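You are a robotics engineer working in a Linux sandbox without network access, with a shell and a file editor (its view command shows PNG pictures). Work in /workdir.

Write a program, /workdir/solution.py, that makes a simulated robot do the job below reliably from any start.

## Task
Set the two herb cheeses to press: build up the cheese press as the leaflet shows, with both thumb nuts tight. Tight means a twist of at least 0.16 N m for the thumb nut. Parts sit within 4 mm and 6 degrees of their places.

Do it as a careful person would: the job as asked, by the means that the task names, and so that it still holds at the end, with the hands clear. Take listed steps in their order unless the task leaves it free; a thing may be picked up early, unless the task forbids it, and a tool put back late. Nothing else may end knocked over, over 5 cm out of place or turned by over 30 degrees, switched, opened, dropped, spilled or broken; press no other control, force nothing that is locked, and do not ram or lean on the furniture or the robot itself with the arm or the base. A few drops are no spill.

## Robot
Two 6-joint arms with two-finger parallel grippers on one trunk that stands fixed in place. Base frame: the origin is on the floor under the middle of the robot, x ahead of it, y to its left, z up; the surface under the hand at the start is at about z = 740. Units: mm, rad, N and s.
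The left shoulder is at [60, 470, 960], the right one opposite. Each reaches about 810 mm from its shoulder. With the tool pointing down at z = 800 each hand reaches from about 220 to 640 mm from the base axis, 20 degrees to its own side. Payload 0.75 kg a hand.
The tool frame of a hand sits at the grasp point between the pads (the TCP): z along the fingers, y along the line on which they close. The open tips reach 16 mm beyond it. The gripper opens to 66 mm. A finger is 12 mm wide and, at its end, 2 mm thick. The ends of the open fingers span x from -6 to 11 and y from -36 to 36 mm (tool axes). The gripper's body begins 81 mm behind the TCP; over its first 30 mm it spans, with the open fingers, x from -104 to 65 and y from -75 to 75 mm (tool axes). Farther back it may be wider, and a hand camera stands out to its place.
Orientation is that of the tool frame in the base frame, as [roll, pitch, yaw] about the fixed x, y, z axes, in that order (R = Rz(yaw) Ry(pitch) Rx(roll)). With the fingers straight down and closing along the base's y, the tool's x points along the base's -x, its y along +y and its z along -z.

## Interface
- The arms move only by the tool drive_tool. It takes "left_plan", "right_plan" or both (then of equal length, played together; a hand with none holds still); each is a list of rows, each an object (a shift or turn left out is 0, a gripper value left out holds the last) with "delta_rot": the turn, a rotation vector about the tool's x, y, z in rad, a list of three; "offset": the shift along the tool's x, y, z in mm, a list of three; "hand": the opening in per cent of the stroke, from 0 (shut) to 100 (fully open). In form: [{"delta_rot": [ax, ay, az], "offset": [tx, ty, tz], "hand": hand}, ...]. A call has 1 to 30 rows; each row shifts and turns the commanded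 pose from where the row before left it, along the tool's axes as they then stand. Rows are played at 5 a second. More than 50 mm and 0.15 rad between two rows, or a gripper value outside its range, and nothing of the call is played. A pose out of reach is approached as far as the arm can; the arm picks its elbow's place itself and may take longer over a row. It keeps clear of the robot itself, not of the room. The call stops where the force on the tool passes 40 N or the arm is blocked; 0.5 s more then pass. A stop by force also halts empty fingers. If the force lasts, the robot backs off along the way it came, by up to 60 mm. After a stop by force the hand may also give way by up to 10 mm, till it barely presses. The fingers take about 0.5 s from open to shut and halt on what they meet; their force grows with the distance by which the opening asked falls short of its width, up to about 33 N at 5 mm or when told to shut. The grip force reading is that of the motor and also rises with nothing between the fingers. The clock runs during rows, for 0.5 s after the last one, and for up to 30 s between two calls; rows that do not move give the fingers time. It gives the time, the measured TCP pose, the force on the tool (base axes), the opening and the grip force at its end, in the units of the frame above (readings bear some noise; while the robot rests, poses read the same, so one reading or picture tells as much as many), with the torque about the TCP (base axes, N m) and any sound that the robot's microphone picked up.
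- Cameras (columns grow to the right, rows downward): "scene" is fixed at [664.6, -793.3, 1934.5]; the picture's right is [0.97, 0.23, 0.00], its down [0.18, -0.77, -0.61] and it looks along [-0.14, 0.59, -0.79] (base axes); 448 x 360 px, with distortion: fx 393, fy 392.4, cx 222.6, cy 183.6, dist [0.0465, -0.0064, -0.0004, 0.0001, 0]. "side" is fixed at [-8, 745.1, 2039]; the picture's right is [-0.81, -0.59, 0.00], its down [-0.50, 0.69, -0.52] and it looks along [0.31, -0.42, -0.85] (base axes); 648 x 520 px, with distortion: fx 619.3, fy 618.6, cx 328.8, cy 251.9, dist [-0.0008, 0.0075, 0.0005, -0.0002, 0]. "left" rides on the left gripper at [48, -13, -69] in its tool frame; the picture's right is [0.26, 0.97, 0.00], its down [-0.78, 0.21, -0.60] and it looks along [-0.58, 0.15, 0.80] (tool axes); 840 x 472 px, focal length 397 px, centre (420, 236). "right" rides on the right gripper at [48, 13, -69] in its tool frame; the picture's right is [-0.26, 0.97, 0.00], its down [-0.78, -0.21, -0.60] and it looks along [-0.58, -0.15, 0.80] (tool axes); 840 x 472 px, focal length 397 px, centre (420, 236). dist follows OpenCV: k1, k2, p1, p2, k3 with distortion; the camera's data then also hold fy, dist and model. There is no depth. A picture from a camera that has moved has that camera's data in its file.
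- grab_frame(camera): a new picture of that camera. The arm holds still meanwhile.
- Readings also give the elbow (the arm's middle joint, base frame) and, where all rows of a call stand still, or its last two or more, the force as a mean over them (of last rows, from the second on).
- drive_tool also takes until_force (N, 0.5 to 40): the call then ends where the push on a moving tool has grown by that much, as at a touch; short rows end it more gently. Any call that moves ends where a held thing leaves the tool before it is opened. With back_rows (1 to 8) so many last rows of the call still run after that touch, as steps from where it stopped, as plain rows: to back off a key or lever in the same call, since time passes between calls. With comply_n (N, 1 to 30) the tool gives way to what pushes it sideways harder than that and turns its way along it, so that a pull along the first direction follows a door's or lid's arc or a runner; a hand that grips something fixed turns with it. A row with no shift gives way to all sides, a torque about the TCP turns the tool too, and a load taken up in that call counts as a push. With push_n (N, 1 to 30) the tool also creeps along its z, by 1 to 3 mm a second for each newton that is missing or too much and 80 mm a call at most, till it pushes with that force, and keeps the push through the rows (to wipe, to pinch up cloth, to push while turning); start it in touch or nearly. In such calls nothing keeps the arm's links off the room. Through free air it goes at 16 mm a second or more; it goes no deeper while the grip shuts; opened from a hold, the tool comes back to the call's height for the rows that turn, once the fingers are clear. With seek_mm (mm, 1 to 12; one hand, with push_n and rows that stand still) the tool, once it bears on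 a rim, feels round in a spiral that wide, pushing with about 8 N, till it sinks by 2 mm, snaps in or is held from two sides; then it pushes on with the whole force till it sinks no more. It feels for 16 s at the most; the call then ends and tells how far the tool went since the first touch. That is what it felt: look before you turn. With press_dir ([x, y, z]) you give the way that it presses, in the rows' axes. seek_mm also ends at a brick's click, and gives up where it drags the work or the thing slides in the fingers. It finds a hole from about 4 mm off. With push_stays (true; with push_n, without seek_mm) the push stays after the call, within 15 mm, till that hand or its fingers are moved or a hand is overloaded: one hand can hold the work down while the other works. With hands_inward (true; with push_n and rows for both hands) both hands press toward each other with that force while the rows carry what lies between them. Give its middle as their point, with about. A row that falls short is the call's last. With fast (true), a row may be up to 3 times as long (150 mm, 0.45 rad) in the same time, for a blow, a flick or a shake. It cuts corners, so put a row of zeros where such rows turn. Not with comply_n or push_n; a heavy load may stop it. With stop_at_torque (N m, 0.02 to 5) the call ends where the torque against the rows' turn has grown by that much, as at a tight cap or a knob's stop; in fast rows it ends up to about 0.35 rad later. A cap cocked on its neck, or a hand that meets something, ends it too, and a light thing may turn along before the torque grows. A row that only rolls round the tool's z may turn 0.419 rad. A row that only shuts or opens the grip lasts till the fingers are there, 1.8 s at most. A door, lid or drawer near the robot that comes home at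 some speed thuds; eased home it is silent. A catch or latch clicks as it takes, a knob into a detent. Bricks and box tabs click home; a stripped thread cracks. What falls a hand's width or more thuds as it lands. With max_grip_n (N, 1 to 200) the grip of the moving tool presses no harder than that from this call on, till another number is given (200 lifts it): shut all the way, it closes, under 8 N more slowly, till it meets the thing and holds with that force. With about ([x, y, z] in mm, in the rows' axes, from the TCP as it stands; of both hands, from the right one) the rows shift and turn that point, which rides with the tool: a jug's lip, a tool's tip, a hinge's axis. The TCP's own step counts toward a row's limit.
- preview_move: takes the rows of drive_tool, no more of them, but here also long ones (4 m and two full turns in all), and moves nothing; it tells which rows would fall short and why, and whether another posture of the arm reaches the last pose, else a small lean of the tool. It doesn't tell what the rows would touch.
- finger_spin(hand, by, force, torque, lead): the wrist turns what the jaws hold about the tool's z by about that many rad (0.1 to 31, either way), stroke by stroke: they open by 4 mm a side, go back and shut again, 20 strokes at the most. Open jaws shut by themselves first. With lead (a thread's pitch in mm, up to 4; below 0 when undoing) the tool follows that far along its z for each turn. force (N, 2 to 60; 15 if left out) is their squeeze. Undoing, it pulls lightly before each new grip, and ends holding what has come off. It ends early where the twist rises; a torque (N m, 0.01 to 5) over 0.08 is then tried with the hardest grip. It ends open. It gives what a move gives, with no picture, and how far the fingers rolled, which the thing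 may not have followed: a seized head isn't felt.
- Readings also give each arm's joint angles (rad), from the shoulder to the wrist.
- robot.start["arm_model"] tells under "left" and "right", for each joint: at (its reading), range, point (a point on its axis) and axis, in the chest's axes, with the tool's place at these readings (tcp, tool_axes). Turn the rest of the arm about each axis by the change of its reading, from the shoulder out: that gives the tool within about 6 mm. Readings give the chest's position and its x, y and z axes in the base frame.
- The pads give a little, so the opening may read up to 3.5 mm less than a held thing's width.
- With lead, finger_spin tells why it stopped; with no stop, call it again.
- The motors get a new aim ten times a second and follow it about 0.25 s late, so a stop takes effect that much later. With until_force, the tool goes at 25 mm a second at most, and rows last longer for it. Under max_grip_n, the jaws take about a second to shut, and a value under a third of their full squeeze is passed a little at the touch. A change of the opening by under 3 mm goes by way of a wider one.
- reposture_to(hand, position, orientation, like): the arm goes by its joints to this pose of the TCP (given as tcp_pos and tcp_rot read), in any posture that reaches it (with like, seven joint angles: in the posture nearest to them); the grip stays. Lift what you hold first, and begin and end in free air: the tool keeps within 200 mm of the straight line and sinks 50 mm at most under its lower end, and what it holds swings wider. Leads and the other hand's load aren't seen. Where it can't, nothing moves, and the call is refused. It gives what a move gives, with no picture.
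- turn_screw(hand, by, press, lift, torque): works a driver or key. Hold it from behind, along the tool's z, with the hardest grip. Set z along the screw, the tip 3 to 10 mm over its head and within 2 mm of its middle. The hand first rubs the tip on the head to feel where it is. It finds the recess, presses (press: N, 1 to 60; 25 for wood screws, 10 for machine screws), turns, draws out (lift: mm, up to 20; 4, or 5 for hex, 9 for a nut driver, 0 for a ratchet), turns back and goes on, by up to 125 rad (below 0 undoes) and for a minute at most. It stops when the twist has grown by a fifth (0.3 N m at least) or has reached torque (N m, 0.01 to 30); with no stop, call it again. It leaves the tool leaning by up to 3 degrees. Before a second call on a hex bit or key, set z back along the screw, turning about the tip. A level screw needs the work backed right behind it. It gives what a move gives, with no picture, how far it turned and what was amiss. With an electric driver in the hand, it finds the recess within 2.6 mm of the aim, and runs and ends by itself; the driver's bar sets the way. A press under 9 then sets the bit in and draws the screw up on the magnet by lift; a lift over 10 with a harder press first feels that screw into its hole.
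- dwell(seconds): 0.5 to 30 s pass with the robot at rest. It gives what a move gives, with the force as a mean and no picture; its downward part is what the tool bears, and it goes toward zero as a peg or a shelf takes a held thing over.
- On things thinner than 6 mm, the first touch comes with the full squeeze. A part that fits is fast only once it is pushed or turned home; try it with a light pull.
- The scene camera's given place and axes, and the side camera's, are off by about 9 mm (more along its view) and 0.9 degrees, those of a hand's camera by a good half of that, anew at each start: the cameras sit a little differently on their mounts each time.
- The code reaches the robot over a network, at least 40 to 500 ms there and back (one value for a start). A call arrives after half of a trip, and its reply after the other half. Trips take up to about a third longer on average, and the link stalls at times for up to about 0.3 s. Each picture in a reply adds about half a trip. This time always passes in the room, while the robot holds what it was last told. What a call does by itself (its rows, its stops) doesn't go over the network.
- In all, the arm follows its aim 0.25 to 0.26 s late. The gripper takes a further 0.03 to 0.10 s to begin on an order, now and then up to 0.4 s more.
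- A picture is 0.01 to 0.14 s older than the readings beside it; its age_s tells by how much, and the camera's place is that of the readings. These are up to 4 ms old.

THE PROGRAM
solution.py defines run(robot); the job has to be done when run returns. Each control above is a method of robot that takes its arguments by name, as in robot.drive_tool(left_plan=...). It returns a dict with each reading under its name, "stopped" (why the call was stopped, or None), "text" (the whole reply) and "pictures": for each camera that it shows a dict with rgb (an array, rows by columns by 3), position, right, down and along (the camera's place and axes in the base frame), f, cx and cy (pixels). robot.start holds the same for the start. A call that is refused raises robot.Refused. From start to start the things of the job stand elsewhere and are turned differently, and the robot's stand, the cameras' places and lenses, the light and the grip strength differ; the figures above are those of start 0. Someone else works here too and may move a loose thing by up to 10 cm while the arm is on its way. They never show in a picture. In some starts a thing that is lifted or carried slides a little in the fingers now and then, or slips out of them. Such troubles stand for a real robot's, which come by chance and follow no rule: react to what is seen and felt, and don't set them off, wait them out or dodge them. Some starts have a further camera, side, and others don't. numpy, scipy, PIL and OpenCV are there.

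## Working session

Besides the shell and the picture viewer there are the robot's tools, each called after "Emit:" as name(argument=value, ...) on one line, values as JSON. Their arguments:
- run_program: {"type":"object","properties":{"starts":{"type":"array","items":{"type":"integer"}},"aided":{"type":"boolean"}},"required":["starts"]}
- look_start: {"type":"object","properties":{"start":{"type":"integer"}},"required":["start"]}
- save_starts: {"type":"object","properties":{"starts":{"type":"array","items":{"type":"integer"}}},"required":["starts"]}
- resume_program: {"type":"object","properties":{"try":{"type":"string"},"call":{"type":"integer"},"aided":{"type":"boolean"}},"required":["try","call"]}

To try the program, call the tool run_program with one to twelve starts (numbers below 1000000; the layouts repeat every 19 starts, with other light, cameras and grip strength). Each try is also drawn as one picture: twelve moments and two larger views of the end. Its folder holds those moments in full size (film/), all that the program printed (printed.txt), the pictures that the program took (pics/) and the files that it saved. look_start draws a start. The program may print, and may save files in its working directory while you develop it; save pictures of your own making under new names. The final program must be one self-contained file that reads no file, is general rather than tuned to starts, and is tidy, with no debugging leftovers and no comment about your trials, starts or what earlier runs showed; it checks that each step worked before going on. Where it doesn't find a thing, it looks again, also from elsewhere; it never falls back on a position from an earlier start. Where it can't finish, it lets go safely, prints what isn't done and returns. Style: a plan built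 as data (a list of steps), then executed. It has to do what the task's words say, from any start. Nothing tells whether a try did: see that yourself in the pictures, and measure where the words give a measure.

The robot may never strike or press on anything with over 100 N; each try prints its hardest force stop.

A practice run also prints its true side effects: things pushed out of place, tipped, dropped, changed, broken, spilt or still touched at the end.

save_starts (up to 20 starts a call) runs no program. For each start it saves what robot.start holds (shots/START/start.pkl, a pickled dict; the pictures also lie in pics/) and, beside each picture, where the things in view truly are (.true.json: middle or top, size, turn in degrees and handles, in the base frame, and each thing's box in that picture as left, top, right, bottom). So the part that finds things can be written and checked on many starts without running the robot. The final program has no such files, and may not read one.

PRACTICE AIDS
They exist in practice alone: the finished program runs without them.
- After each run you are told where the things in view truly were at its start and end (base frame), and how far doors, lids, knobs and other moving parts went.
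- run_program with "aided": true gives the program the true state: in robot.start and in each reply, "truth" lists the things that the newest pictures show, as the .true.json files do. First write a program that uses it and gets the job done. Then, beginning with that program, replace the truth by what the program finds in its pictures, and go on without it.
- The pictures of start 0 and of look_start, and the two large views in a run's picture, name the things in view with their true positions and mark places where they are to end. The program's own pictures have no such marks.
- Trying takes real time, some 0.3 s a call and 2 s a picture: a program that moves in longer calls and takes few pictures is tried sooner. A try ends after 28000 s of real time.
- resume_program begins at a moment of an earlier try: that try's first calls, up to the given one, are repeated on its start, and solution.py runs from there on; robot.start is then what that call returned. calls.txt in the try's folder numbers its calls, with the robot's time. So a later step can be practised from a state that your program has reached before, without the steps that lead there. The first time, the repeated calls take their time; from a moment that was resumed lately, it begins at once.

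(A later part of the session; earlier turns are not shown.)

```bash
cd /workdir/dev; cat src/d_world.py
```

```text
# ---------------------------------------------------------------------------- the arms' geometry

SHOULDERS = {"left": np.array([60.0, 470.0, 960.0]), "right": np.array([60.0, -470.0, 960.0])}
MOUNTS = {"left": frame((48, -13, -69), np.radians([-31.13, -23.9, 72.39])),
          "right": frame((48, 13, -69), np.radians([-25.68, -33.25, 100.75]))}
UPPER_ARM, FOREARM, HAND = np.array([59.55, 0, 300]), 300.0, 199.7
JOINT_AXES = np.eye(3)[[2, 1, 1, 2, 1, 2]]
JOINT_SHIFTS = np.array([(0, 0, 0), (0, 0, 0), UPPER_ARM, UP * FOREARM, (0, 0, 0), (0, 0, 0)])


def joint_frames(side, joints):
    frames = [frame(SHOULDERS[side])]
    for shift, axis, angle in zip(JOINT_SHIFTS, JOINT_AXES, joints):
        frames.append(frames[-1] @ frame(shift, axis * angle))
    return frames[1:]


def forward(side, joints):
    return joint_frames(side, joints)[-1] @ rise(HAND)


def backward(side, poses):
    """The joint angles for tool poses, elbow up; a pose out of reach gets a straight arm."""
    x, y, z = (poses[..., :3, 3] - HAND * poses[..., :3, 2] - SHOULDERS[side]).T
    upper, kink = norm(UPPER_ARM), np.arctan2(UPPER_ARM[0], UPPER_ARM[2])
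    bend = np.arccos(np.clip((x * x + y * y + z * z - upper ** 2 - FOREARM ** 2) / (2 * upper * FOREARM), -1, 1))
    waist = np.arctan2(y, x)
    lean = np.arctan2(np.hypot(x, y), z) - kink - np.arctan2(FOREARM * np.sin(bend), upper + FOREARM * np.cos(bend))
    forearm = Rotation.from_euler("ZY", np.transpose([waist, lean + bend + kink])).as_matrix()
    hand = np.swapaxes(forearm, -1, -2) @ poses[..., :3, :3]
    return np.transpose([waist, lean, bend + kink, np.arctan2(hand[..., 1, 2], hand[..., 0, 2]),
                         np.arccos(np.clip(hand[..., 2, 2], -1, 1)), np.arctan2(hand[..., 2, 1], -hand[..., 2, 0])])


class Chain:
    """An arm's geometry with what is known of its errors: the offsets of its joint readings, of its
    shoulder and of its tool, and a small remainder at the tool that changes with the posture."""
    SPREAD = np.r_[np.array([2, 1, 1, 4, 2, 3.5]) * DEG,
                   [4, 4, 2], np.repeat([0.12 * DEG, 1.2, 0.25 * DEG, 0.4, 0.07 * DEG], 3)]
    SIZE, REMAINDER = len(SPREAD), slice(18, None)

    def __init__(self, side):
        self.side, self.mount, self.tint = side, MOUNTS[side], None
        self.errors = np.zeros(self.SIZE)
        self.joints = self.joints_at_look = np.zeros(6)

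    def prior(self):
        """The errors' covariance: the tool may be degrees off, but its tips only some millimetres."""
        joints = backward(self.side, frame(SHOULDERS[self.side] + (520, 0, -140), (0, np.pi, 0)))
        tips = np.array([forward(self.side, joints + step)[:3, 3] for step in 1e-4 * np.eye(6)])
        slopes = np.pad((tips - forward(self.side, joints)[:3, 3]) / 1e-4, ((0, self.SIZE - 6), (0, 0)))
        return inv(np.diag(self.SPREAD ** -2.0) + slopes @ slopes.T / 3.0 ** 2)

    def misfits(self):
        """The displacements of the shoulder and of the tool."""
        tool = self.errors[12:18] + self.errors[self.REMAINDER]
        return frame(self.errors[6:9]) @ about(SHOULDERS[self.side], self.errors[9:12]), frame(tool[:3], tool[3:])

    def pose_at(self, joints):
        shoulder, tool = self.misfits()
        return shoulder @ forward(self.side, joints + self.errors[:6]) @ tool

    def pose(self):
        return self.pose_at(self.joints)

    def camera(self):
        return self.pose() @ self.mount

    def joints_for(self, pose):
        """What the joints read when the tool truly has this pose."""
        shoulder, tool = self.misfits()
        return backward(self.side, inv(shoulder) @ pose @ inv(tool)) - self.errors[:6]

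    def wrist(self, poses):
        """Where the wrist is, from the shoulder, when the tool has these poses."""
        return poses[..., :3, 3] - HAND * poses[..., :3, 2] - SHOULDERS[self.side] - self.errors[6:9]

    def slopes(self, points, gradients):
        """Pixels per unit of each error, for points that stand still in the room."""
        frames = joint_frames(self.side, self.joints + self.errors[:6])
        joints = [cross(points - at[:3, 3], gradients) @ (at[:3, :3] @ axis) for at, axis in zip(frames, JOINT_AXES)]
        pose = self.pose()
        tool = motion_slopes(points, gradients, pose[:3, 3], pose[:3, :3])
        return -np.c_[np.transpose(joints), motion_slopes(points, gradients, SHOULDERS[self.side], np.eye(3)),
                      tool, tool]

    def shift(self, step):
        self.errors = self.errors + step


def align_roughly(views):
    """Set the offsets of the arms' joints and shoulders so that the landmarks of all views fall together."""
    arms, seen = list(dict.fromkeys(arm for arm, _ in views)), []
    for arm, picture in views:
        arm.joints = picture.joints
        seen.append(landmarks(picture, arm.camera()))
    names = [(view, kind) for view, marks in enumerate(seen) for kind, _ in marks]
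    pairs = np.array([(i, j) for (i, first), (j, second) in itertools.combinations(enumerate(names), 2)
                      if first[0] != second[0] and first[1] == second[1]], int).reshape(-1, 2)

    def gaps(offsets):
        spots = []
        for arm, own in zip(arms, offsets.reshape(-1, 8)):
            arm.errors = np.pad(own, (0, Chain.SIZE - 8))
        for (arm, picture), marks in zip(views, seen):
            arm.joints = picture.joints
            camera = arm.camera()
            spots += [on_level(camera, pixel[None], TABLE + KINDS[kind].prisms[0].middle[2])[0, :2]
                      for kind, pixel in marks]
        return np.subtract(*np.reshape(spots, (-1, 2))[pairs.T]).ravel()

    information = inv(block_diag(*(arm.prior()[:8, :8] for arm in arms)))
    offsets = np.zeros(len(information))
    for scale in np.geomspace(45, 5, 14):
        now = gaps(offsets)
        slopes = np.transpose([gaps(offsets + step) - now for step in 1e-4 * np.eye(len(offsets))]) / 1e-4
        weights = np.repeat((1 + (norm(now.reshape(-1, 2), axis=1) / scale) ** 2) ** -2.0, 2) / scale ** 2
        offsets -= np.linalg.solve(information + slopes.T @ (slopes * weights[:, None]),
                                   slopes.T @ (weights * now) + information @ offsets)
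    gaps(offsets)


# ---------------------------------------------------------------------------- what is where

ON_TABLE = np.array([40, 40, 0.2, 0.15 * DEG, 0.15 * DEG, 20 * DEG])
SHIFTED = np.array([15, 15, 0, 0, 0, 10 * DEG])
SEATED = np.array([1, 1, 0.8, 0.5 * DEG, 0.5 * DEG, 1 * DEG])
IN_FINGERS = np.array([2.5, 0.4, 3.5, 0.9 * DEG, 5 * DEG, 1.5 * DEG])
PERCHED = np.array([40, 40, 5, 5 * DEG, 5 * DEG, 20 * DEG])  # a cheese may stand on the slate or on its edge
LEANING = np.array([8, 8, 8, 7 * DEG, 7 * DEG, 7 * DEG])  # a part that has dropped may lean on others

# The share of a thing's outline that was in view; the shares of that part which lay on an edge, had
# the thing's colour inside, and had another colour outside as well; and a tally of hits and misses.
Sighting = namedtuple("Sighting", "share sharp coloured distinct tally")
UNSEEN = Sighting(0, 0, 0, 0, 0)
NEAR = 680.0  # things farther from the camera are neither entered nor struck off


def pooled(sightings):
    """Several sightings as one, each weighted by its share."""
    table = np.array([UNSEEN, *sightings], float)
    totals = table.sum(0)
    return Sighting(totals[0], *(table[:, 0] @ table[:, 1:-1] / max(totals[0], 1e-9)), totals[-1])


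def overlap(kind, pose, other_kind, other_pose):
    """Whether two things of one colour would take up much the same room."""
    first, second = KINDS[kind].prisms[0], KINDS[other_kind].prisms[0]
    between = inv(pose) @ other_pose
    return KINDS[kind].colour == KINDS[other_kind].colour and min(
        first.distance(apply(between, second.middle)), second.distance(apply(inv(between), first.middle))) < 8


def turned_like(kind, pose, model):
    """Of the poses in which a part looks the same, the one whose heading is nearest to the model's."""
    angle = bearing((inv(pose) @ model)[:2, 0])
    return pose @ spin(np.pi * round(angle / np.pi) if KINDS[kind].turns else angle)


def gap_to(thing, place):
    """How far any point of a part's body is from where it would be at the place."""
    vertices, pose = KINDS[thing.kind].prisms[0].vertices, thing.pose()
    return norm(apply(pose, vertices) - apply(turned_like(thing.kind, place, pose), vertices), axis=1).max()


def height_of(kind, pose):
    """How far a thing's lowest point is above the table."""
    return min(apply(pose, prism.vertices)[:, 2].min() for prism in KINDS[kind].prisms) - TABLE


def drawing(camera, things):
    """The labels that these things would have in a picture."""
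    labels = np.zeros(SIZE[::-1], np.uint8)
    bodies = [(apply(thing.pose(), prism.vertices), KINDS[thing.kind].colour) for thing in things for prism in thing.prisms]
    for vertices, colour in sorted(bodies, key=lambda body: body[0][:, 2].min()):
        paint(labels, apply(inv(camera), vertices), LABEL[colour])
    return labels


def clear_of(camera, covered):
    """The pixels of the work area that keep a margin from the covered ones."""
    area = np.zeros(covered.shape, np.uint8)
    spots = apply(inv(camera), corners(*(np.linspace(*span, 30) for span in WORK_AREA.T), (TABLE + 10,)))
    paint(area, spots[spots[:, 2] > 30], 1)
    return (area > 0) & (cv2.dilate(covered.astype(np.uint8), np.ones((7, 7), np.uint8)) == 0)


def fill_of(kind, camera, blob):
    """A blob's size on the table, as a multiple of a kind's; nothing if it is far away."""
    ground = on_level(camera, blob, TABLE + 10)
    area = cv2.contourArea(ground[:, :2].astype(np.float32)) * (norm(ground.mean(0) - camera[:3, 3]) < NEAR)
    return area / np.prod(np.ptp(KINDS[kind].prisms[0].rim[:, :2], axis=0))


def lobes_of(kind, picture, blob):
    """The lobes of a part's size that stand out against the table from a larger blob, such as the leaflet's."""
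    if 0 < fill_of(kind, picture.camera, blob) < 3:
        return []
    radius = 1.5 * KINDS[kind].prisms[0].radius * FOCAL / (picture.camera[2, 3] - TABLE)
    core = cv2.distanceTransform(cv2.medianBlur(np.uint8(picture.labels != LABEL["table"]), 15), cv2.DIST_L2, 5) > radius
    lobes = cv2.fillPoly(np.zeros_like(picture.labels), [blob.astype(np.int32)], 1)
    lobes &= cv2.distanceTransform(np.uint8(~core), cv2.DIST_L2, 5) > radius + 3
    return [lobe for lobe in blobs_of(lobes) if fill_of(kind, picture.camera, lobe) > 0.6]


class Thing:
    """A part. Its parent is None in the room, its support once it is fitted, an arm while it is held.
    It is sure once it has been made out from several sides; a pinned one is never struck off."""

    def __init__(self, kind):
        self.kind, self.prisms = kind, KINDS[kind].prisms
        self.local, self.parent, self.place = None, None, np.zeros(3)
        self.sighting, self.evidence, self.sure, self.pinned = UNSEEN, 0.0, False, False

    def pose(self):
        return self.local if self.parent is None else self.parent.pose() @ self.local

    def middle(self):
        return apply(self.pose(), self.prisms[0].middle)

    def vertices(self):
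        return np.vstack([prism.vertices for prism in self.prisms])

    def shift(self, step):
        self.local = nudged(self.local, step)

    def turn_half_a_lobe(self):
        self.local = self.local @ spin(np.pi / 8)

    def seen(self):
        """Whether the last picture showed it where it is thought to be."""
        return self.sighting.share > 0.04 and self.sighting.sharp > (0.35 if self.sighting.coloured > 0.6 else 0.6)


class World:
    """One Kalman filter over the arms' errors and the poses of all things, fed by their outlines."""

    def __init__(self, arms):
        self.arms, self.things = arms, []
        self.covariance = None
        self.forget()

    def forget(self):
        self.things = []
        self.covariance = block_diag(*(arm.prior() for arm in self.arms))

    def block(self, member):
        if member in self.arms:
            start = Chain.SIZE * self.arms.index(member)
            return slice(start, start + Chain.SIZE)
        start = Chain.SIZE * len(self.arms) + 6 * self.things.index(member)
        return slice(start, start + 6)

    def drop(self, thing):
        block = self.block(thing)
        self.covariance = np.delete(np.delete(self.covariance, block, 0), block, 1)
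        self.things.remove(thing)

    def put(self, thing, pose, spread, parent=None, pivot=None):
        """Enter a thing at a pose, in place of what was known of it."""
        if thing in self.things:
            self.drop(thing)
        thing.parent, thing.local = parent, pose if parent is None else inv(parent.pose()) @ pose
        sunk = thing.kind == "cheese" and parent not in self.arms and any(
            other.kind == "mould" and overlap(thing.kind, pose, other.kind, other.pose()) for other in self.things)
        thing.prisms = SUNK_CHEESE if sunk else KINDS[thing.kind].prisms
        self.things.append(thing)
        self.covariance = np.pad(self.covariance, (0, 6))
        self.doubt(thing, spread, pivot)

    def doubt(self, thing, spread, pivot=None):
        """Add uncertainty to a thing's pose, in its parent's axes; turns are about the pivot."""
        root = np.diag(np.array(spread, float))
        if pivot is not None:
            root[:3, 3:] = cross(root[3:, 3:], thing.local[:3, 3] - pivot).T
        self.covariance[self.block(thing), self.block(thing)] += root @ root.T

    def loose(self, kind):
        """The things of a kind that stand about, the best attested first."""
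        return sorted((thing for thing in self.things if thing.kind == kind and thing.parent is None),
                      key=lambda thing: -thing.evidence)

    def take_stock(self):
        """Accept the best attested things, as many as there are of each kind, and strike off what lies within them."""
        accepted = []
        for thing in sorted(self.things, key=lambda thing: (not thing.pinned, -thing.evidence)):
            if any(overlap(thing.kind, thing.pose(), other.kind, other.pose()) for other in accepted):
                self.drop(thing)
            elif sum(other.kind == thing.kind for other in accepted) < KINDS[thing.kind].count:
                thing.sure = True
                accepted.append(thing)

    def dismiss(self, colour):
        """Strike off the things of a colour that are not sure."""
        for thing in [thing for thing in self.things if KINDS[thing.kind].colour == colour and not thing.sure]:
            self.drop(thing)

    def in_view(self, camera):
        shown = []
        for thing in self.things:
            local = apply(inv(camera) @ thing.pose(), thing.vertices()[::4])
            inside = (abs(pixels_of(local) - CENTRE) < SIZE / 2).all(1) & (local[:, 2] > 10)
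            if inside.any() and local[inside, 2].min() < 750:
                shown.append(thing)
        return shown

    def outlines(self, camera, picture):
< truncated lines 309-369 >
..., None]
        for index, (thing, outline) in enumerate(outlines.items()):
            solid, outer = (owners == index) & (roles > FAINT), (owners == index) & (roles > BORE)
            ends = hits[owners == index][(outline[2] > FAINT) & (abs(outline[1][:, 0]) > 0.1)]
            oblong_part = KINDS[thing.kind].turns and not thing.pinned  # its sides fit even if it has moved along them
            sharp = 1.7 * ends.mean() if oblong_part and len(ends) > 11 else 1
            thing.sighting = UNSEEN if not outer.any() else Sighting(
                outline[3], min(hits[solid].mean(), sharp), inside[outer].mean(),
                (inside & (~outside | (roles < OUTER)))[outer].mean(),
                (hits - np.where(roles == BORE, 0.15, 0.6))[solid].sum() + (inside[outer] - 0.8).sum())
        self.dbg = owners, roles, offsets, found, gradients, points  #dbg
        return np.c_[slopes, biases.reshape(len(points), -1)][found], offsets[found]

    def fit(self, arm, picture, widest):
        """Move the estimate till the outlines lie on the picture's edges."""
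        total = information = inv(self.covariance)
        moved = np.zeros(len(self.covariance))
        for thing in self.things:
            thing.sighting = UNSEEN
        for windows in ([size for size in (36, 26, 18) if size <= widest], (12, 8, 5), (3, 2, 2)):
            outlines = self.outlines(arm.camera(), picture) if windows else {}
            for window in windows if outlines else ():
                step, total = robust_step(*self.measure(arm, picture, outlines, window), max(window / 4, 0.6),
                                          information, -information @ moved)
                moved += step
                for member in self.arms + self.things:
                    member.shift(step[self.block(member)])
        covariance = inv(total)
        self.covariance = (covariance + covariance.T) / 2

    def snapshot(self):
        return self.covariance.copy(), [arm.errors for arm in self.arms], {thing: thing.local for thing in self.things}

    def restore(self, snapshot):
        self.covariance, self.things = snapshot[0].copy(), list(snapshot[2])
        for arm, errors in zip(self.arms, snapshot[1]):
            arm.errors = errors
        for thing, local in snapshot[2].items():
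            thing.local = local

    def unexplained(self, camera, picture, known):
        """The labels without the known things, and the pixels of the work area that are clear of these."""
        covered = drawing(camera, known) > 0
        return np.where(covered, np.uint8(LABEL["unseen"]), picture.labels), clear_of(camera, covered)

    def discover(self, camera, labels, free):
        """Score, pose and kind of each thing in the free part of a picture."""
        finds = []
        for colour in COLOURS:
            for blob in blobs_of((labels == LABEL[colour]) & free):
                matches = [(*match(kind, at_rest(kind), labels, camera, blob), kind) for kind in KINDS
                           if KINDS[kind].colour == colour and 0.35 < fill_of(kind, camera, blob) < 9]
                if matches:
                    finds.append(max(matches, key=lambda found: found[0]))
        return [found for found in finds if found[0] > 0.72]

    def age(self, arm):
        """Let the remainder of the arm's error fade with the way that it has gone since it last looked."""
        kept = min(0.9, np.exp(-norm(arm.joints - arm.joints_at_look) / 0.4))
        remainder = np.arange(len(self.covariance))[self.block(arm)][Chain.REMAINDER]
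        self.covariance[remainder] *= kept
        self.covariance[:, remainder] *= kept
        self.covariance[remainder, remainder] += (1 - kept ** 2) * Chain.SPREAD[Chain.REMAINDER] ** 2
        arm.errors, arm.joints_at_look = arm.errors.copy(), arm.joints
        arm.errors[Chain.REMAINDER] *= kept

    def suspects(self, camera, distinct, sharp):
        """The loose things that were well in view in the last picture, but did not suit it that well."""
        return [thing for thing in self.things if thing.parent is None and thing.sighting.share > 0.35
                and norm(thing.pose()[:3, 3] - camera[:3, 3]) < NEAR
                and (thing.sighting.distinct < distinct and thing.sighting.sharp < sharp or thing.sighting.sharp < 0.3)]

    def second_guess(self, arm, picture, before, suspects, change, merit, widest):
        """Fit again from the state before, with a change to the suspects. Return that state with the
        change made to those things whose merit it raises, and whether there are any."""
        was = {thing: merit(thing.sighting) for thing in suspects}
        self.restore(before)
        for thing in suspects:
            change(thing)
        self.fit(arm, picture, widest)
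        bettered = [thing for thing in suspects if merit(thing.sighting) > was[thing] + 0.1]
        self.restore(before)
        for thing in bettered:
            change(thing)
        return self.snapshot(), bool(bettered)

    def observe(self, arm, picture, widest=12):
        """Take in a picture: refine what is known, drop what is gone, add what is new."""
        arm.joints = picture.joints
        self.age(arm)
        knobs = [thing for thing in self.things if thing.kind == "nut" and norm((thing.pose() - arm.camera())[:3, 3]) < 280]
        for knob in knobs:
            self.doubt(knob, np.r_[0, 0, 0, 6 * DEG * knob.local[:3, 2]])
        before = self.snapshot()
        self.fit(arm, picture, widest)
        camera = arm.camera()
        knobs = [knob for knob in knobs if knob.sighting.share > 0.2 and knob.sighting.sharp < 0.6]
        if knobs:
            before, _ = self.second_guess(arm, picture, before, knobs, Thing.turn_half_a_lobe,
                                          lambda sighting: sighting.sharp, widest)
            self.fit(arm, picture, widest)
        suspects = self.suspects(camera, 0.8, 0.7)
        if suspects:
            before, shifted = self.second_guess(arm, picture, before, suspects, lambda thing: self.doubt(thing, SHIFTED),
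                                                lambda sighting: max(sighting.distinct + sighting.sharp, 1.1) / 2, 36)
            widest = 36 if shifted else widest
            self.fit(arm, picture, widest)
        doubtful = [thing for thing in self.suspects(camera, 0.65, 0.6) if not thing.pinned]
        gone = [thing for thing in doubtful if thing.sighting.share > 0.55 and (
            thing.sighting.coloured < 0.2 or thing.evidence < 1 and thing.sighting.distinct < 0.35)]
        new = []
        labels, free = self.unexplained(camera, picture, set(self.in_view(camera)) - set(doubtful))
        for score, pose, kind in self.discover(camera, labels, free):
            rivals = [thing for thing in self.things if overlap(thing.kind, thing.pose(), kind, pose)]
            if all(thing in doubtful and (thing.kind == kind or thing.evidence < 1 or thing in gone)
                   and score_of(thing.kind, thing.pose(), labels, camera) < score - 0.1 for thing in rivals):
                gone += [thing for thing in rivals if thing not in gone]
                new.append((kind, pose))
        if gone or new:
            self.restore(before)
            for thing in gone:
                self.drop(thing)
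            for kind, pose in new:
                self.put(Thing(kind), pose, PERCHED if kind == "cheese" else ON_TABLE)
            self.fit(arm, picture, max(widest, 18))
        picture.camera = arm.camera()
        for thing in self.things:
            thing.evidence += thing.sighting.share * (thing.sighting.sharp + thing.sighting.distinct - 1)
        for kind in KINDS:
            for better, worse in itertools.combinations(self.loose(kind), 2):
                if worse in self.things and not worse.pinned and overlap(kind, better.pose(), kind, worse.pose()):
                    self.drop(worse)

    def follow_slide(self, arm, picture, thing, looseness):
        """Allow for a held thing having slid in the fingers, and far if it does not suit the picture
        otherwise. One that hardly shows is left where it is."""
        before, trials = self.snapshot(), []
        for depth, spread in ((0, looseness), (0, 3), (5, 1), (10, 1), (15, 1)):
            thing.local = frame(-depth * arm.pose()[2, :3]) @ thing.local
            self.doubt(thing, IN_FINGERS * spread, FINGERTIP)
            start = self.snapshot()
            self.fit(arm, picture, 36)
            self.restore(before)
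            if not trials and thing.sighting.share < 0.075:
                return
            trials.append((thing.seen() * thing.sighting.sharp + 0.15 * (not trials), start))
            if trials[0][0] > 0.7:
                break
        self.restore(max(trials, key=lambda trial: trial[0])[1])

    def review(self, views, thing):
        """Fit earlier pictures again, pool the sightings of one thing in them, and return the tally of all things."""
        postures, sightings, tally = [arm.joints for arm in self.arms], [], 0
        for arm, picture in views:
            arm.joints = picture.joints
            self.age(arm)
            self.fit(arm, picture, 12)
            sightings.append(thing.sighting)
            tally += sum(other.sighting.tally for other in self.things)
        for arm, joints in zip(self.arms, postures):
            arm.joints = joints
        thing.sighting = pooled(sightings)
        return tally

    def is_new(self, kind, pose):
        return not any(overlap(kind, pose, thing.kind, thing.pose()) for thing in self.things
                       if thing.kind == kind or thing.parent is None and not thing.pinned)

    def levels_at(self, camera, blob):
        """The heights above the table at which something that shows as this blob may lie."""
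        levels = {0, 18}
        for thing in self.in_view(camera):
            for prism in thing.prisms:
                top = apply(thing.pose(), prism.vertices)[:, 2].max()
                spot = apply(inv(thing.pose()), on_level(camera, blob, top + 5).mean(0))
                if top > TABLE + 30 and prism.role is None and prism.distance(spot) < 12:
                    levels.add(round(top - TABLE))
        return levels

    def guesses(self, kind, picture, hints=()):
        """Scores and poses of a missing part that may lie any way up, even on other things: where a
        picture shows its colour unexpectedly, and around the hinted poses."""
        self.dismiss(KINDS[kind].colour)
        camera, colour = picture.camera, LABEL[KINDS[kind].colour]
        stray = (picture.labels == colour) & clear_of(camera, drawing(camera, self.in_view(camera)) == colour)
        blobs = [(lobe, level) for blob in blobs_of(stray) for lobe in (blob, *lobes_of(kind, picture, blob))
                 if 0.12 < fill_of(kind, camera, lobe) < 9 for level in self.levels_at(camera, lobe)]
        blobs += [(pixels_of(apply(inv(camera) @ hint, 1.5 * KINDS[kind].prisms[0].rim)), hint[2, 3] - TABLE)
                  for hint in hints]
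        found = [match(kind, rise(level) @ at_rest(kind, fall), picture.labels, camera, blob, picture.edge_distances)
                 for blob, level in blobs for fall in (0, *FALLS.get(kind, ()))]
        return [guess for guess in found if guess[0] > 0.5 and self.is_new(kind, guess[1])]

    def depth_of(self, points):
        """How far the points lie inside of the table or of the press's base."""
        base = self.loose("base")[0]
        local, plate = apply(inv(base.pose()), points), base.prisms[0]
        return np.maximum(-local[..., 2], np.minimum(plate.high - local[..., 2], (
            plate.rim[:, :2].max(0) - abs(local[..., :2])).min(-1)))

    def home_in(self, thing, pictures):
        """Move a thing to the pose nearby in which it suits all pictures at once, by a narrowing random search."""
        random, covariance, colour = np.random.default_rng(0), np.diag(LEANING ** 2), KINDS[thing.kind].colour
        for slack in np.geomspace(6, 1.3, 4):
            outlines = [(picture, outline) for picture in pictures
                        if (outline := self.outlines(picture.camera, picture).get(thing))]
            for _ in range(3 if outlines else 0):
                pose, middle = thing.pose(), thing.middle()
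                steps, merits = random.multivariate_normal(np.zeros(6), covariance, 500), []
                motions = np.tile(np.eye(4), (len(steps), 1, 1))
                motions[:, :3, :3] = Rotation.from_rotvec(steps[:, 3:]).as_matrix()
                motions[:, :3, 3] = steps[:, :3] + middle - motions[:, :3, :3] @ middle
                for picture, (points, normals, roles, _) in outlines:
                    across = in_picture(picture.camera, apply(pose, points), normals @ pose[:3, :3].T)[1]
                    pixels = pixels_of(apply(inv(picture.camera) @ motions @ pose, points))
                    merits.append(nearness(picture.edge_distances, pixels, across, slack)
                                  + (roles > BORE) * contrast(picture.labels, colour, pixels, across, slack + 1))
                sunk = self.depth_of(apply(motions @ pose, thing.vertices()[::3])).max(1)
                best = steps[np.argsort(0.03 * np.maximum(sunk, 1) - np.hstack(merits).mean(1))[:30]]
                thing.local = frame(best.mean(0)[:3]) @ about(middle, best.mean(0)[3:]) @ pose
                covariance = 0.85 * np.cov(best.T) + 0.3 * covariance

    def locate(self, kind, views, hints=()):
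        """A missing part in the pose that suits some pictures best, not yet entered; None if no pose does."""
        pictures, poses = [picture for _, picture in views], list(hints)
        guesses = [guess for picture in pictures for guess in self.guesses(kind, picture, hints)]
        for _, pose in sorted(guesses, key=lambda guess: -guess[0]):
            if all(norm((pose - other)[:3, 3]) > 15 or norm((pose - other)[:3, 2]) > 0.4 for other in poses):
                poses.append(pose)
        start, found = self.snapshot(), []
        without = self.review(views, Thing(kind))
        self.restore(start)
        for pose in poses[:len(hints) + 8]:
            thing = Thing(kind)
            self.put(thing, pose, SEATED)
            self.home_in(thing, pictures)
            rest = settled(kind, thing.pose())
            self.put(thing, rest if gap_to(thing, rest) < 2.5 else thing.pose(), SEATED)
            gain = self.review(views, thing) - without
            trace("guess", start=pose[:3, 3], at=thing.middle(), axis=thing.pose()[:3, 2], sighting=thing.sighting, gain=gain)  #dbg
            self.restore(start)
            share, sharp, _, distinct, tally = thing.sighting
            plausible = self.depth_of(apply(thing.pose(), thing.vertices())).max() < 3 and self.is_new(kind, thing.pose())
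            if plausible and share > 0.8 and sharp > 0.45 and distinct > 0.55 and tally > 15 and gain > 0:
                found.append(thing)
        return max(found, key=lambda thing: thing.sighting.tally, default=None)
```

```bash
cd /workdir/dev; sed -n 305,372p src/d_world.py; cat src/f_arm.py
```

```text
                shown.append(thing)
        return shown

    def outlines(self, camera, picture):
        """For each thing in view: its visible edge points and normals in its own frame, their roles,
        and the share of its outline that they make up."""
        shown, eye = self.in_view(camera), camera[:3, 3]
        bodies = [(index, thing.pose(), prism) for index, thing in enumerate(shown) for prism in thing.prisms]
        pieces, masks = [], {colour: np.zeros_like(picture.labels) for colour in COLOURS}
        for index, pose, prism in bodies:
            paint(masks[KINDS[shown[index].kind].colour], apply(inv(camera) @ pose, prism.vertices), 1)
        for number, (index, pose, prism) in enumerate(bodies):
            points, normals, outer = prism.edges(apply(inv(pose), eye))
            placed = apply(pose, points)
            pixels, across, _ = in_picture(camera, placed, normals @ pose[:3, :3].T)
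            backed = lookup(masks[KINDS[shown[index].kind].colour], pixels + 4 * across)
            roles = np.where(outer, OUTER - backed, BORE) if prism.role is None else np.full(len(points), prism.role)
            pieces.append(np.c_[points, normals, placed, roles, np.tile((index, number), (len(points), 1)),
                                lookup(picture.labels, pixels) != LABEL["unseen"]][thinned(pixels, 3.5)])
        if not pieces:
            return {}
        table = np.vstack(pieces)
        placed, roles, owners, numbers, visible = table[:, 6:9], *table[:, 9:12].T, table[:, 12] > 0
        for number, (_, pose, prism) in enumerate(bodies):
            tested = visible & (numbers != number)
            visible[tested] = ~prism.hides(apply(inv(pose), eye), apply(inv(pose), placed[tested]))
        outlines = {}
        for index, thing in enumerate(shown):
            own = visible & (owners == index)
            if (own & (roles > FAINT)).sum() > 5 or own.sum() > 20:
                share = visible[(owners == index) & (roles > FAINT)].mean()
                outlines[thing] = table[own, :3], table[own, 3:6], roles[own], share
        return outlines

    def measure(self, arm, picture, outlines, window):
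        """How far the picture's edges lie from the outlines, and how that changes with the state."""
        owners = np.repeat(np.arange(len(outlines)), [len(outline[2]) for outline in outlines.values()])
        poses = np.array([thing.pose() for thing in outlines])[owners]
        points, normals, roles = (np.concatenate(column) for column in list(zip(*outlines.values()))[:3])
        points = np.einsum("nij,nj->ni", poses[:, :3, :3], points) + poses[:, :3, 3]
        pixels, across, gradients = in_picture(arm.camera(), points, np.einsum("nij,nj->ni", poses[:, :3, :3], normals))
        slopes = np.zeros((len(points), len(self.covariance)))
        slopes[:, self.block(arm)] = arm.slopes(points, gradients)
        for index, member in enumerate(outlines):
            own = owners == index
            while isinstance(member, Thing):
                axes = np.eye(3) if member.parent is None else member.parent.pose()[:3, :3]
                slopes[own, self.block(member)] = motion_slopes(points[own], gradients[own], member.pose()[:3, 3], axes)
                member = member.parent
            if member is arm:
                slopes[own, self.block(arm)] = 0
        gains = norm(gradients, axis=1)
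        leeway = np.hypot(1.2, 0.3 * gains).clip(max=3)
        windows = np.maximum(np.minimum(3 * np.sqrt(((slopes @ self.covariance) * slopes).sum(1)) + 1, window), leeway + 0.7)
        colours, wide = np.array([LABEL[KINDS[thing.kind].colour] for thing in outlines])[owners], windows > 6
        offsets, found = picture.sharp_edges(pixels, across, np.minimum(windows, 6), 1 * (roles == BORE) - (roles == LIT),
                                             np.where(roles == OUTER, colours, -1))
        if wide.any():
            offsets[wide], found[wide] = picture.colour_edges(pixels[wide], across[wide], windows[wide], colours[wide])
            found &= ~wide | (roles == OUTER)
        hits = found & (abs(offsets) < leeway)
        inside, outside = (lookup(picture.labels, pixels + sign * (leeway[:, None] + 1.3) * across) == colours
                           for sign in (-1, 1))
        biases = np.zeros((len(points), len(outlines), 3))
        biases[np.arange(len(points)), owners] = np.c_[1.5 * (roles != BORE), across] * np.hypot(0.2, 0.08 * gains)[:, None]
        for index, (thing, outline) in enumerate(outlines.items()):
            solid, outer = (owners == index) & (roles > FAINT), (owners == index) & (roles > BORE)
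            ends = hits[owners == index][(outline[2] > FAINT) & (abs(outline[1][:, 0]) > 0.1)]


# ---------------------------------------------------------------------------- driving an arm

FRICTION = np.array([5, 11, 5.5, 8, 2.5, 5]) / 1000  # how far a turning joint trails its aim
AIM_RANGES = np.array([[-3.0, -1.8, 0.3, -9, -1.8, -9], [3.0, 1.218, 3.1, 9, 2.19, 9]])
TOUCH = 4.0  # N of upward force, beyond that in free air, that tell of a contact


class Arm(Chain):
    """An arm on the robot. `aim` is the commanded posture; the soft joints trail it."""
    PLAY = np.array([1, 0, 0, 0, 0, 1], bool)  # joints that trail by friction alone, without a load

    def __init__(self, robot, side):
        super().__init__(side)
        self.robot, self.parked, self.adrift = robot, False, True
        self.sag = self.free_lag = self.droop = np.zeros(6)
        self.transfer = None
        self.read(robot.start)
        self.aim = self.joints_at_look = self.joints

    def read(self, reply):
        turn = Rotation.from_euler("xyz", reply[f"{self.side}_tcp_rot"]).as_rotvec()
        self.joints = backward(self.side, frame(reply[f"{self.side}_tcp_pos"], turn))
        self.opening = reply[f"{self.side}_opening"]
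        self.twist = reply[f"{self.side}_ft_torque"][2]
        self.posture = list(reply[f"{self.side}_joint angles"])
        self.force = np.array(reply[f"{self.side}_ft_force"])

    def send(self, rows, **options):
        """Play rows, and tell whether they ended at the torque that was asked for."""
        for first in range(0, len(rows), 30):
            reply = self.robot.drive_tool(**{f"{self.side}_plan": rows[first:first + 30]}, **options)
            self.read(reply)
            if reply["stopped"] or "out of reach" in reply["text"]:
                self.aim, self.adrift = self.joints, True
                if "torque grew" in str(reply["stopped"]):
                    return True
                raise Setback(f"the {self.side} arm stopped short ({reply['stopped'] or 'out of reach'})")
        return False

    def rows_to(self, aims, pace=40.0, swing=0.145):
        """The rows that take the aim through these postures."""
        rows = []
        for aim in aims:
            aim = np.clip(aim, *AIM_RANGES)
            step = inv(forward(self.side, self.aim)) @ forward(self.side, aim)
            turn = turn_of(step)
            count = 1 + int(max(norm(step[:3, 3]) / pace, norm(turn) / swing))
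            rows += [{"offset": (frame(turn=-turn * done / count)[:3, :3] @ step[:3, 3] / count).tolist(),
                      "delta_rot": (turn / count).tolist()} for done in range(count)]
            self.aim = aim
        return rows

    def anchor(self):
        """Rows only shift the aim, which drifts and is reset by stops; this sets it outright, in free air."""
        pose = forward(self.side, self.aim)
        self.read(self.robot.reposture_to(hand=self.side, position=pose[:3, 3].tolist(),
                                          orientation=Rotation.from_matrix(pose[:3, :3]).as_euler("xyz").tolist(),
                                          like=self.posture))
        self.adrift = False

    def follow(self, poses, opening=None):
        rows = self.rows_to([self.joints_for(pose) + self.sag for pose in poses])
        self.send(rows + ([] if opening is None else [jaws(opening)]))

    def learn_sag(self):
        self.sag = self.sag + np.where(self.PLAY, 0, 0.3 * (self.aim - self.joints - self.sag))

    def open_to(self, opening):
        self.send([jaws(opening), {}])

    def shut(self, force):
        self.send([jaws(0), {}], max_grip_n=force)

    def grips(self, width):
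        return max(width - 4.5, 0.8) < self.opening < width + 4.5

    def nudge(self, motion):
        """A short move of the aim. A joint that is stuck in its play gets the push that frees it."""
        aim = self.joints_for(motion @ self.pose_at(self.aim))
        sense = np.sign(aim - self.aim) * (self.PLAY & (abs(aim - self.aim) > 0.0007))
        self.send(self.rows_to([aim + sense * np.maximum(0, 0.004 - sense * (self.aim - self.joints))], pace=12))

    def steer(self, goal, point, step, band):
        """Go down by a step, and correct what is more than the band off the goal's line. Smaller
        errors are left alone, since every correction sets the joints' friction off anew."""
        pose, axes = self.pose(), spin(self.joints[0])[:3, :3]
        gap, turn = (apply(goal, point) - apply(pose, point)) @ axes, turn_of(goal @ inv(pose)) @ axes
        shift = axes @ (gap * (abs(gap) > band) * (0.8, 1, 0)) - step * UP
        self.nudge(frame(shift) @ about(apply(pose, point), axes @ (0.7 * turn * (abs(turn) > 0.008))))

    def lower(self, goal, probes, gate, slack, beyond=0.0, feel=False):
        """Go straight down to the goal, or beyond it, till something is met; return how far above it
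        the tool ends. At the gate's height, first get the probes (points that ride with the tool)
        within slack of their line. With feel, try to jiggle past what is met."""
        free, lined_up, met = [], False, np.inf
        for _ in range(60):
            gaps = apply(self.pose(), probes) - apply(goal, probes)
            height, astray = gaps[:, 2].mean(), norm(gaps[:, :2], axis=1).max()
            trace("lower", height=height, astray=astray, force=self.force)  #dbg
            if not lined_up:
                free.append(np.clip(self.force[2], -0.3, 2))
                self.free_lag = self.aim - self.joints
                if height < gate + 1.5:
                    lined_up, slack = astray < slack or height < gate - 2.5, slack * 1.1
            if height < 0.6 - beyond:
                break
            if self.force[2] - np.median(free) > TOUCH:
                if not feel or height < 2.5 or height > met - 1.5:
                    break
                met = height
                self.jiggle()
                continue
            if lined_up:
                step = min(np.clip(0.6 * min(height, gate - 4 - height), 3.5, 12), height + beyond + 0.5)
            else:
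                step = np.clip(0.6 * (height - gate), 1.5, 30)
            self.steer(goal, probes.mean(0), step, 0.5 if not lined_up else 1 if height > gate - 9 else 2)
        return height

    def jiggle(self):
        """Bear down lightly and rock the wrist's joints, so that a part slips off an edge that it has caught on."""
        relaxed = self.joints + np.where(self.PLAY, 0, self.free_lag)
        middle = self.joints_for(rise(-3) @ self.pose_at(relaxed))
        rolls, pitches = np.array([(1, 0), (-1, 0), (0, 1), (0, -1), (1, 1), (-1, -1), (1, -1), (-1, 1), (0, 0)]).T
        roll = 0.019 / max(np.sin(middle[4]), 0.5)
        rocks = np.outer(rolls, (0, 0, 0, roll, 0, -roll * np.cos(middle[4]))) + np.outer(pitches, (0, 0, 0, 0, 0.013, 0))
        self.send(self.rows_to(middle + np.repeat(rocks, 2, 0)))
        trace("jiggle", force=self.force)  #dbg

    def relax(self):
        """Take back the push with which the tool bears on something."""
        self.send(self.rows_to([self.joints + np.where(self.PLAY, 0, self.free_lag)]))

    def slide(self, goal, point):
        """Bring a point that rides with the tool on to its line, without going up or down."""
        level = apply(self.pose(), point)[2]
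        for _ in range(9):
            here = apply(self.pose(), point)
            trace("slide", gap=here - apply(goal, point), force=self.force)  #dbg
            if norm((here - apply(goal, point))[:2]) < 0.6:
                return
            self.steer(goal, point, 0.5 * (here[2] - level), 0.3)
        self.relax()

    def lift(self, height):
        """Go straight up after going down, allowing for the joints' friction to reverse."""
        was, lag = self.pose(), np.where(self.PLAY, 0, self.free_lag)
        wanted = [self.joints_for(within_reach(self, rise(part) @ was, 2)) for part in np.linspace(0, height, 5)[1:]]
        lag = lag + 2 * FRICTION * (0, 1, 1, 0, 1, 0) * np.tanh((wanted[1] - self.joints) / 0.008)
        self.send(self.rows_to([joints + lag for joints in wanted]))
        trace("lift", moved=(self.pose() - was)[:3, 3] @ spin(self.joints[0])[:3, :3], flip=1e3 * (self.aim - self.joints - self.free_lag), way=1e3 * (wanted[1] - self.joints_for(was)))  #dbg

    def learn_droop(self):
        """After going down: the joints' lag without the part that is due to friction."""
        came = np.tanh((self.joints - self.joints_for(rise(12) @ self.pose())) / 0.004)
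        self.droop = np.where(self.PLAY, 0, self.aim - self.joints - FRICTION * came)

    def sweep(self, poses, swing=0.145, **options):
        """Follow a smooth path closely, leading each joint by its friction."""
        wanted = np.array([self.joints_for(pose) for pose in poses])
        leads = FRICTION * np.tanh(np.diff(wanted, axis=0) / 0.004)
        return self.send(self.rows_to(wanted[1:] + self.droop + leads, swing=swing), **options)

    def sweep_to(self, poses):
        """Follow a path with open fingers; tell whether the pads have come to within a few millimetres of its end."""
        self.sweep(poses)
        for _ in range(4):
            if norm(apply(self.pose(), PAD) - apply(poses[-1], PAD)) < 2.8:
                return True
            lack = 0.7 * (self.joints_for(poses[-1]) - self.joints)
            self.droop = self.droop + 0.7 * lack
            self.send(self.rows_to([self.aim + lack]))
        return False

    def wring(self, centre, enough):
        """Turn clockwise by small steps till the twist reads enough or the pads slip off; return the reading."""
        start = apply(self.pose(), PAD)
        for _ in range(14):
            self.nudge(about(centre, -2 * DEG * UP))
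            trace("wring", twist=self.twist, slid=apply(self.pose(), PAD) - start)  #dbg
            if self.twist > enough or norm(apply(self.pose(), PAD) - start) > 4:
                break
        return self.twist

    def picture(self):
        picture = Picture(self.robot.grab_frame(camera=self.side)["pictures"][self.side]["rgb"],
                          self.joints, self.opening, self.tint)
        if self.tint is None:
            self.tint = picture.tint
        return picture


def jaws(opening):
    """A row that only sets the gripper."""
    return {"hand": float(np.clip(opening / 0.66, 0, 100))}
```

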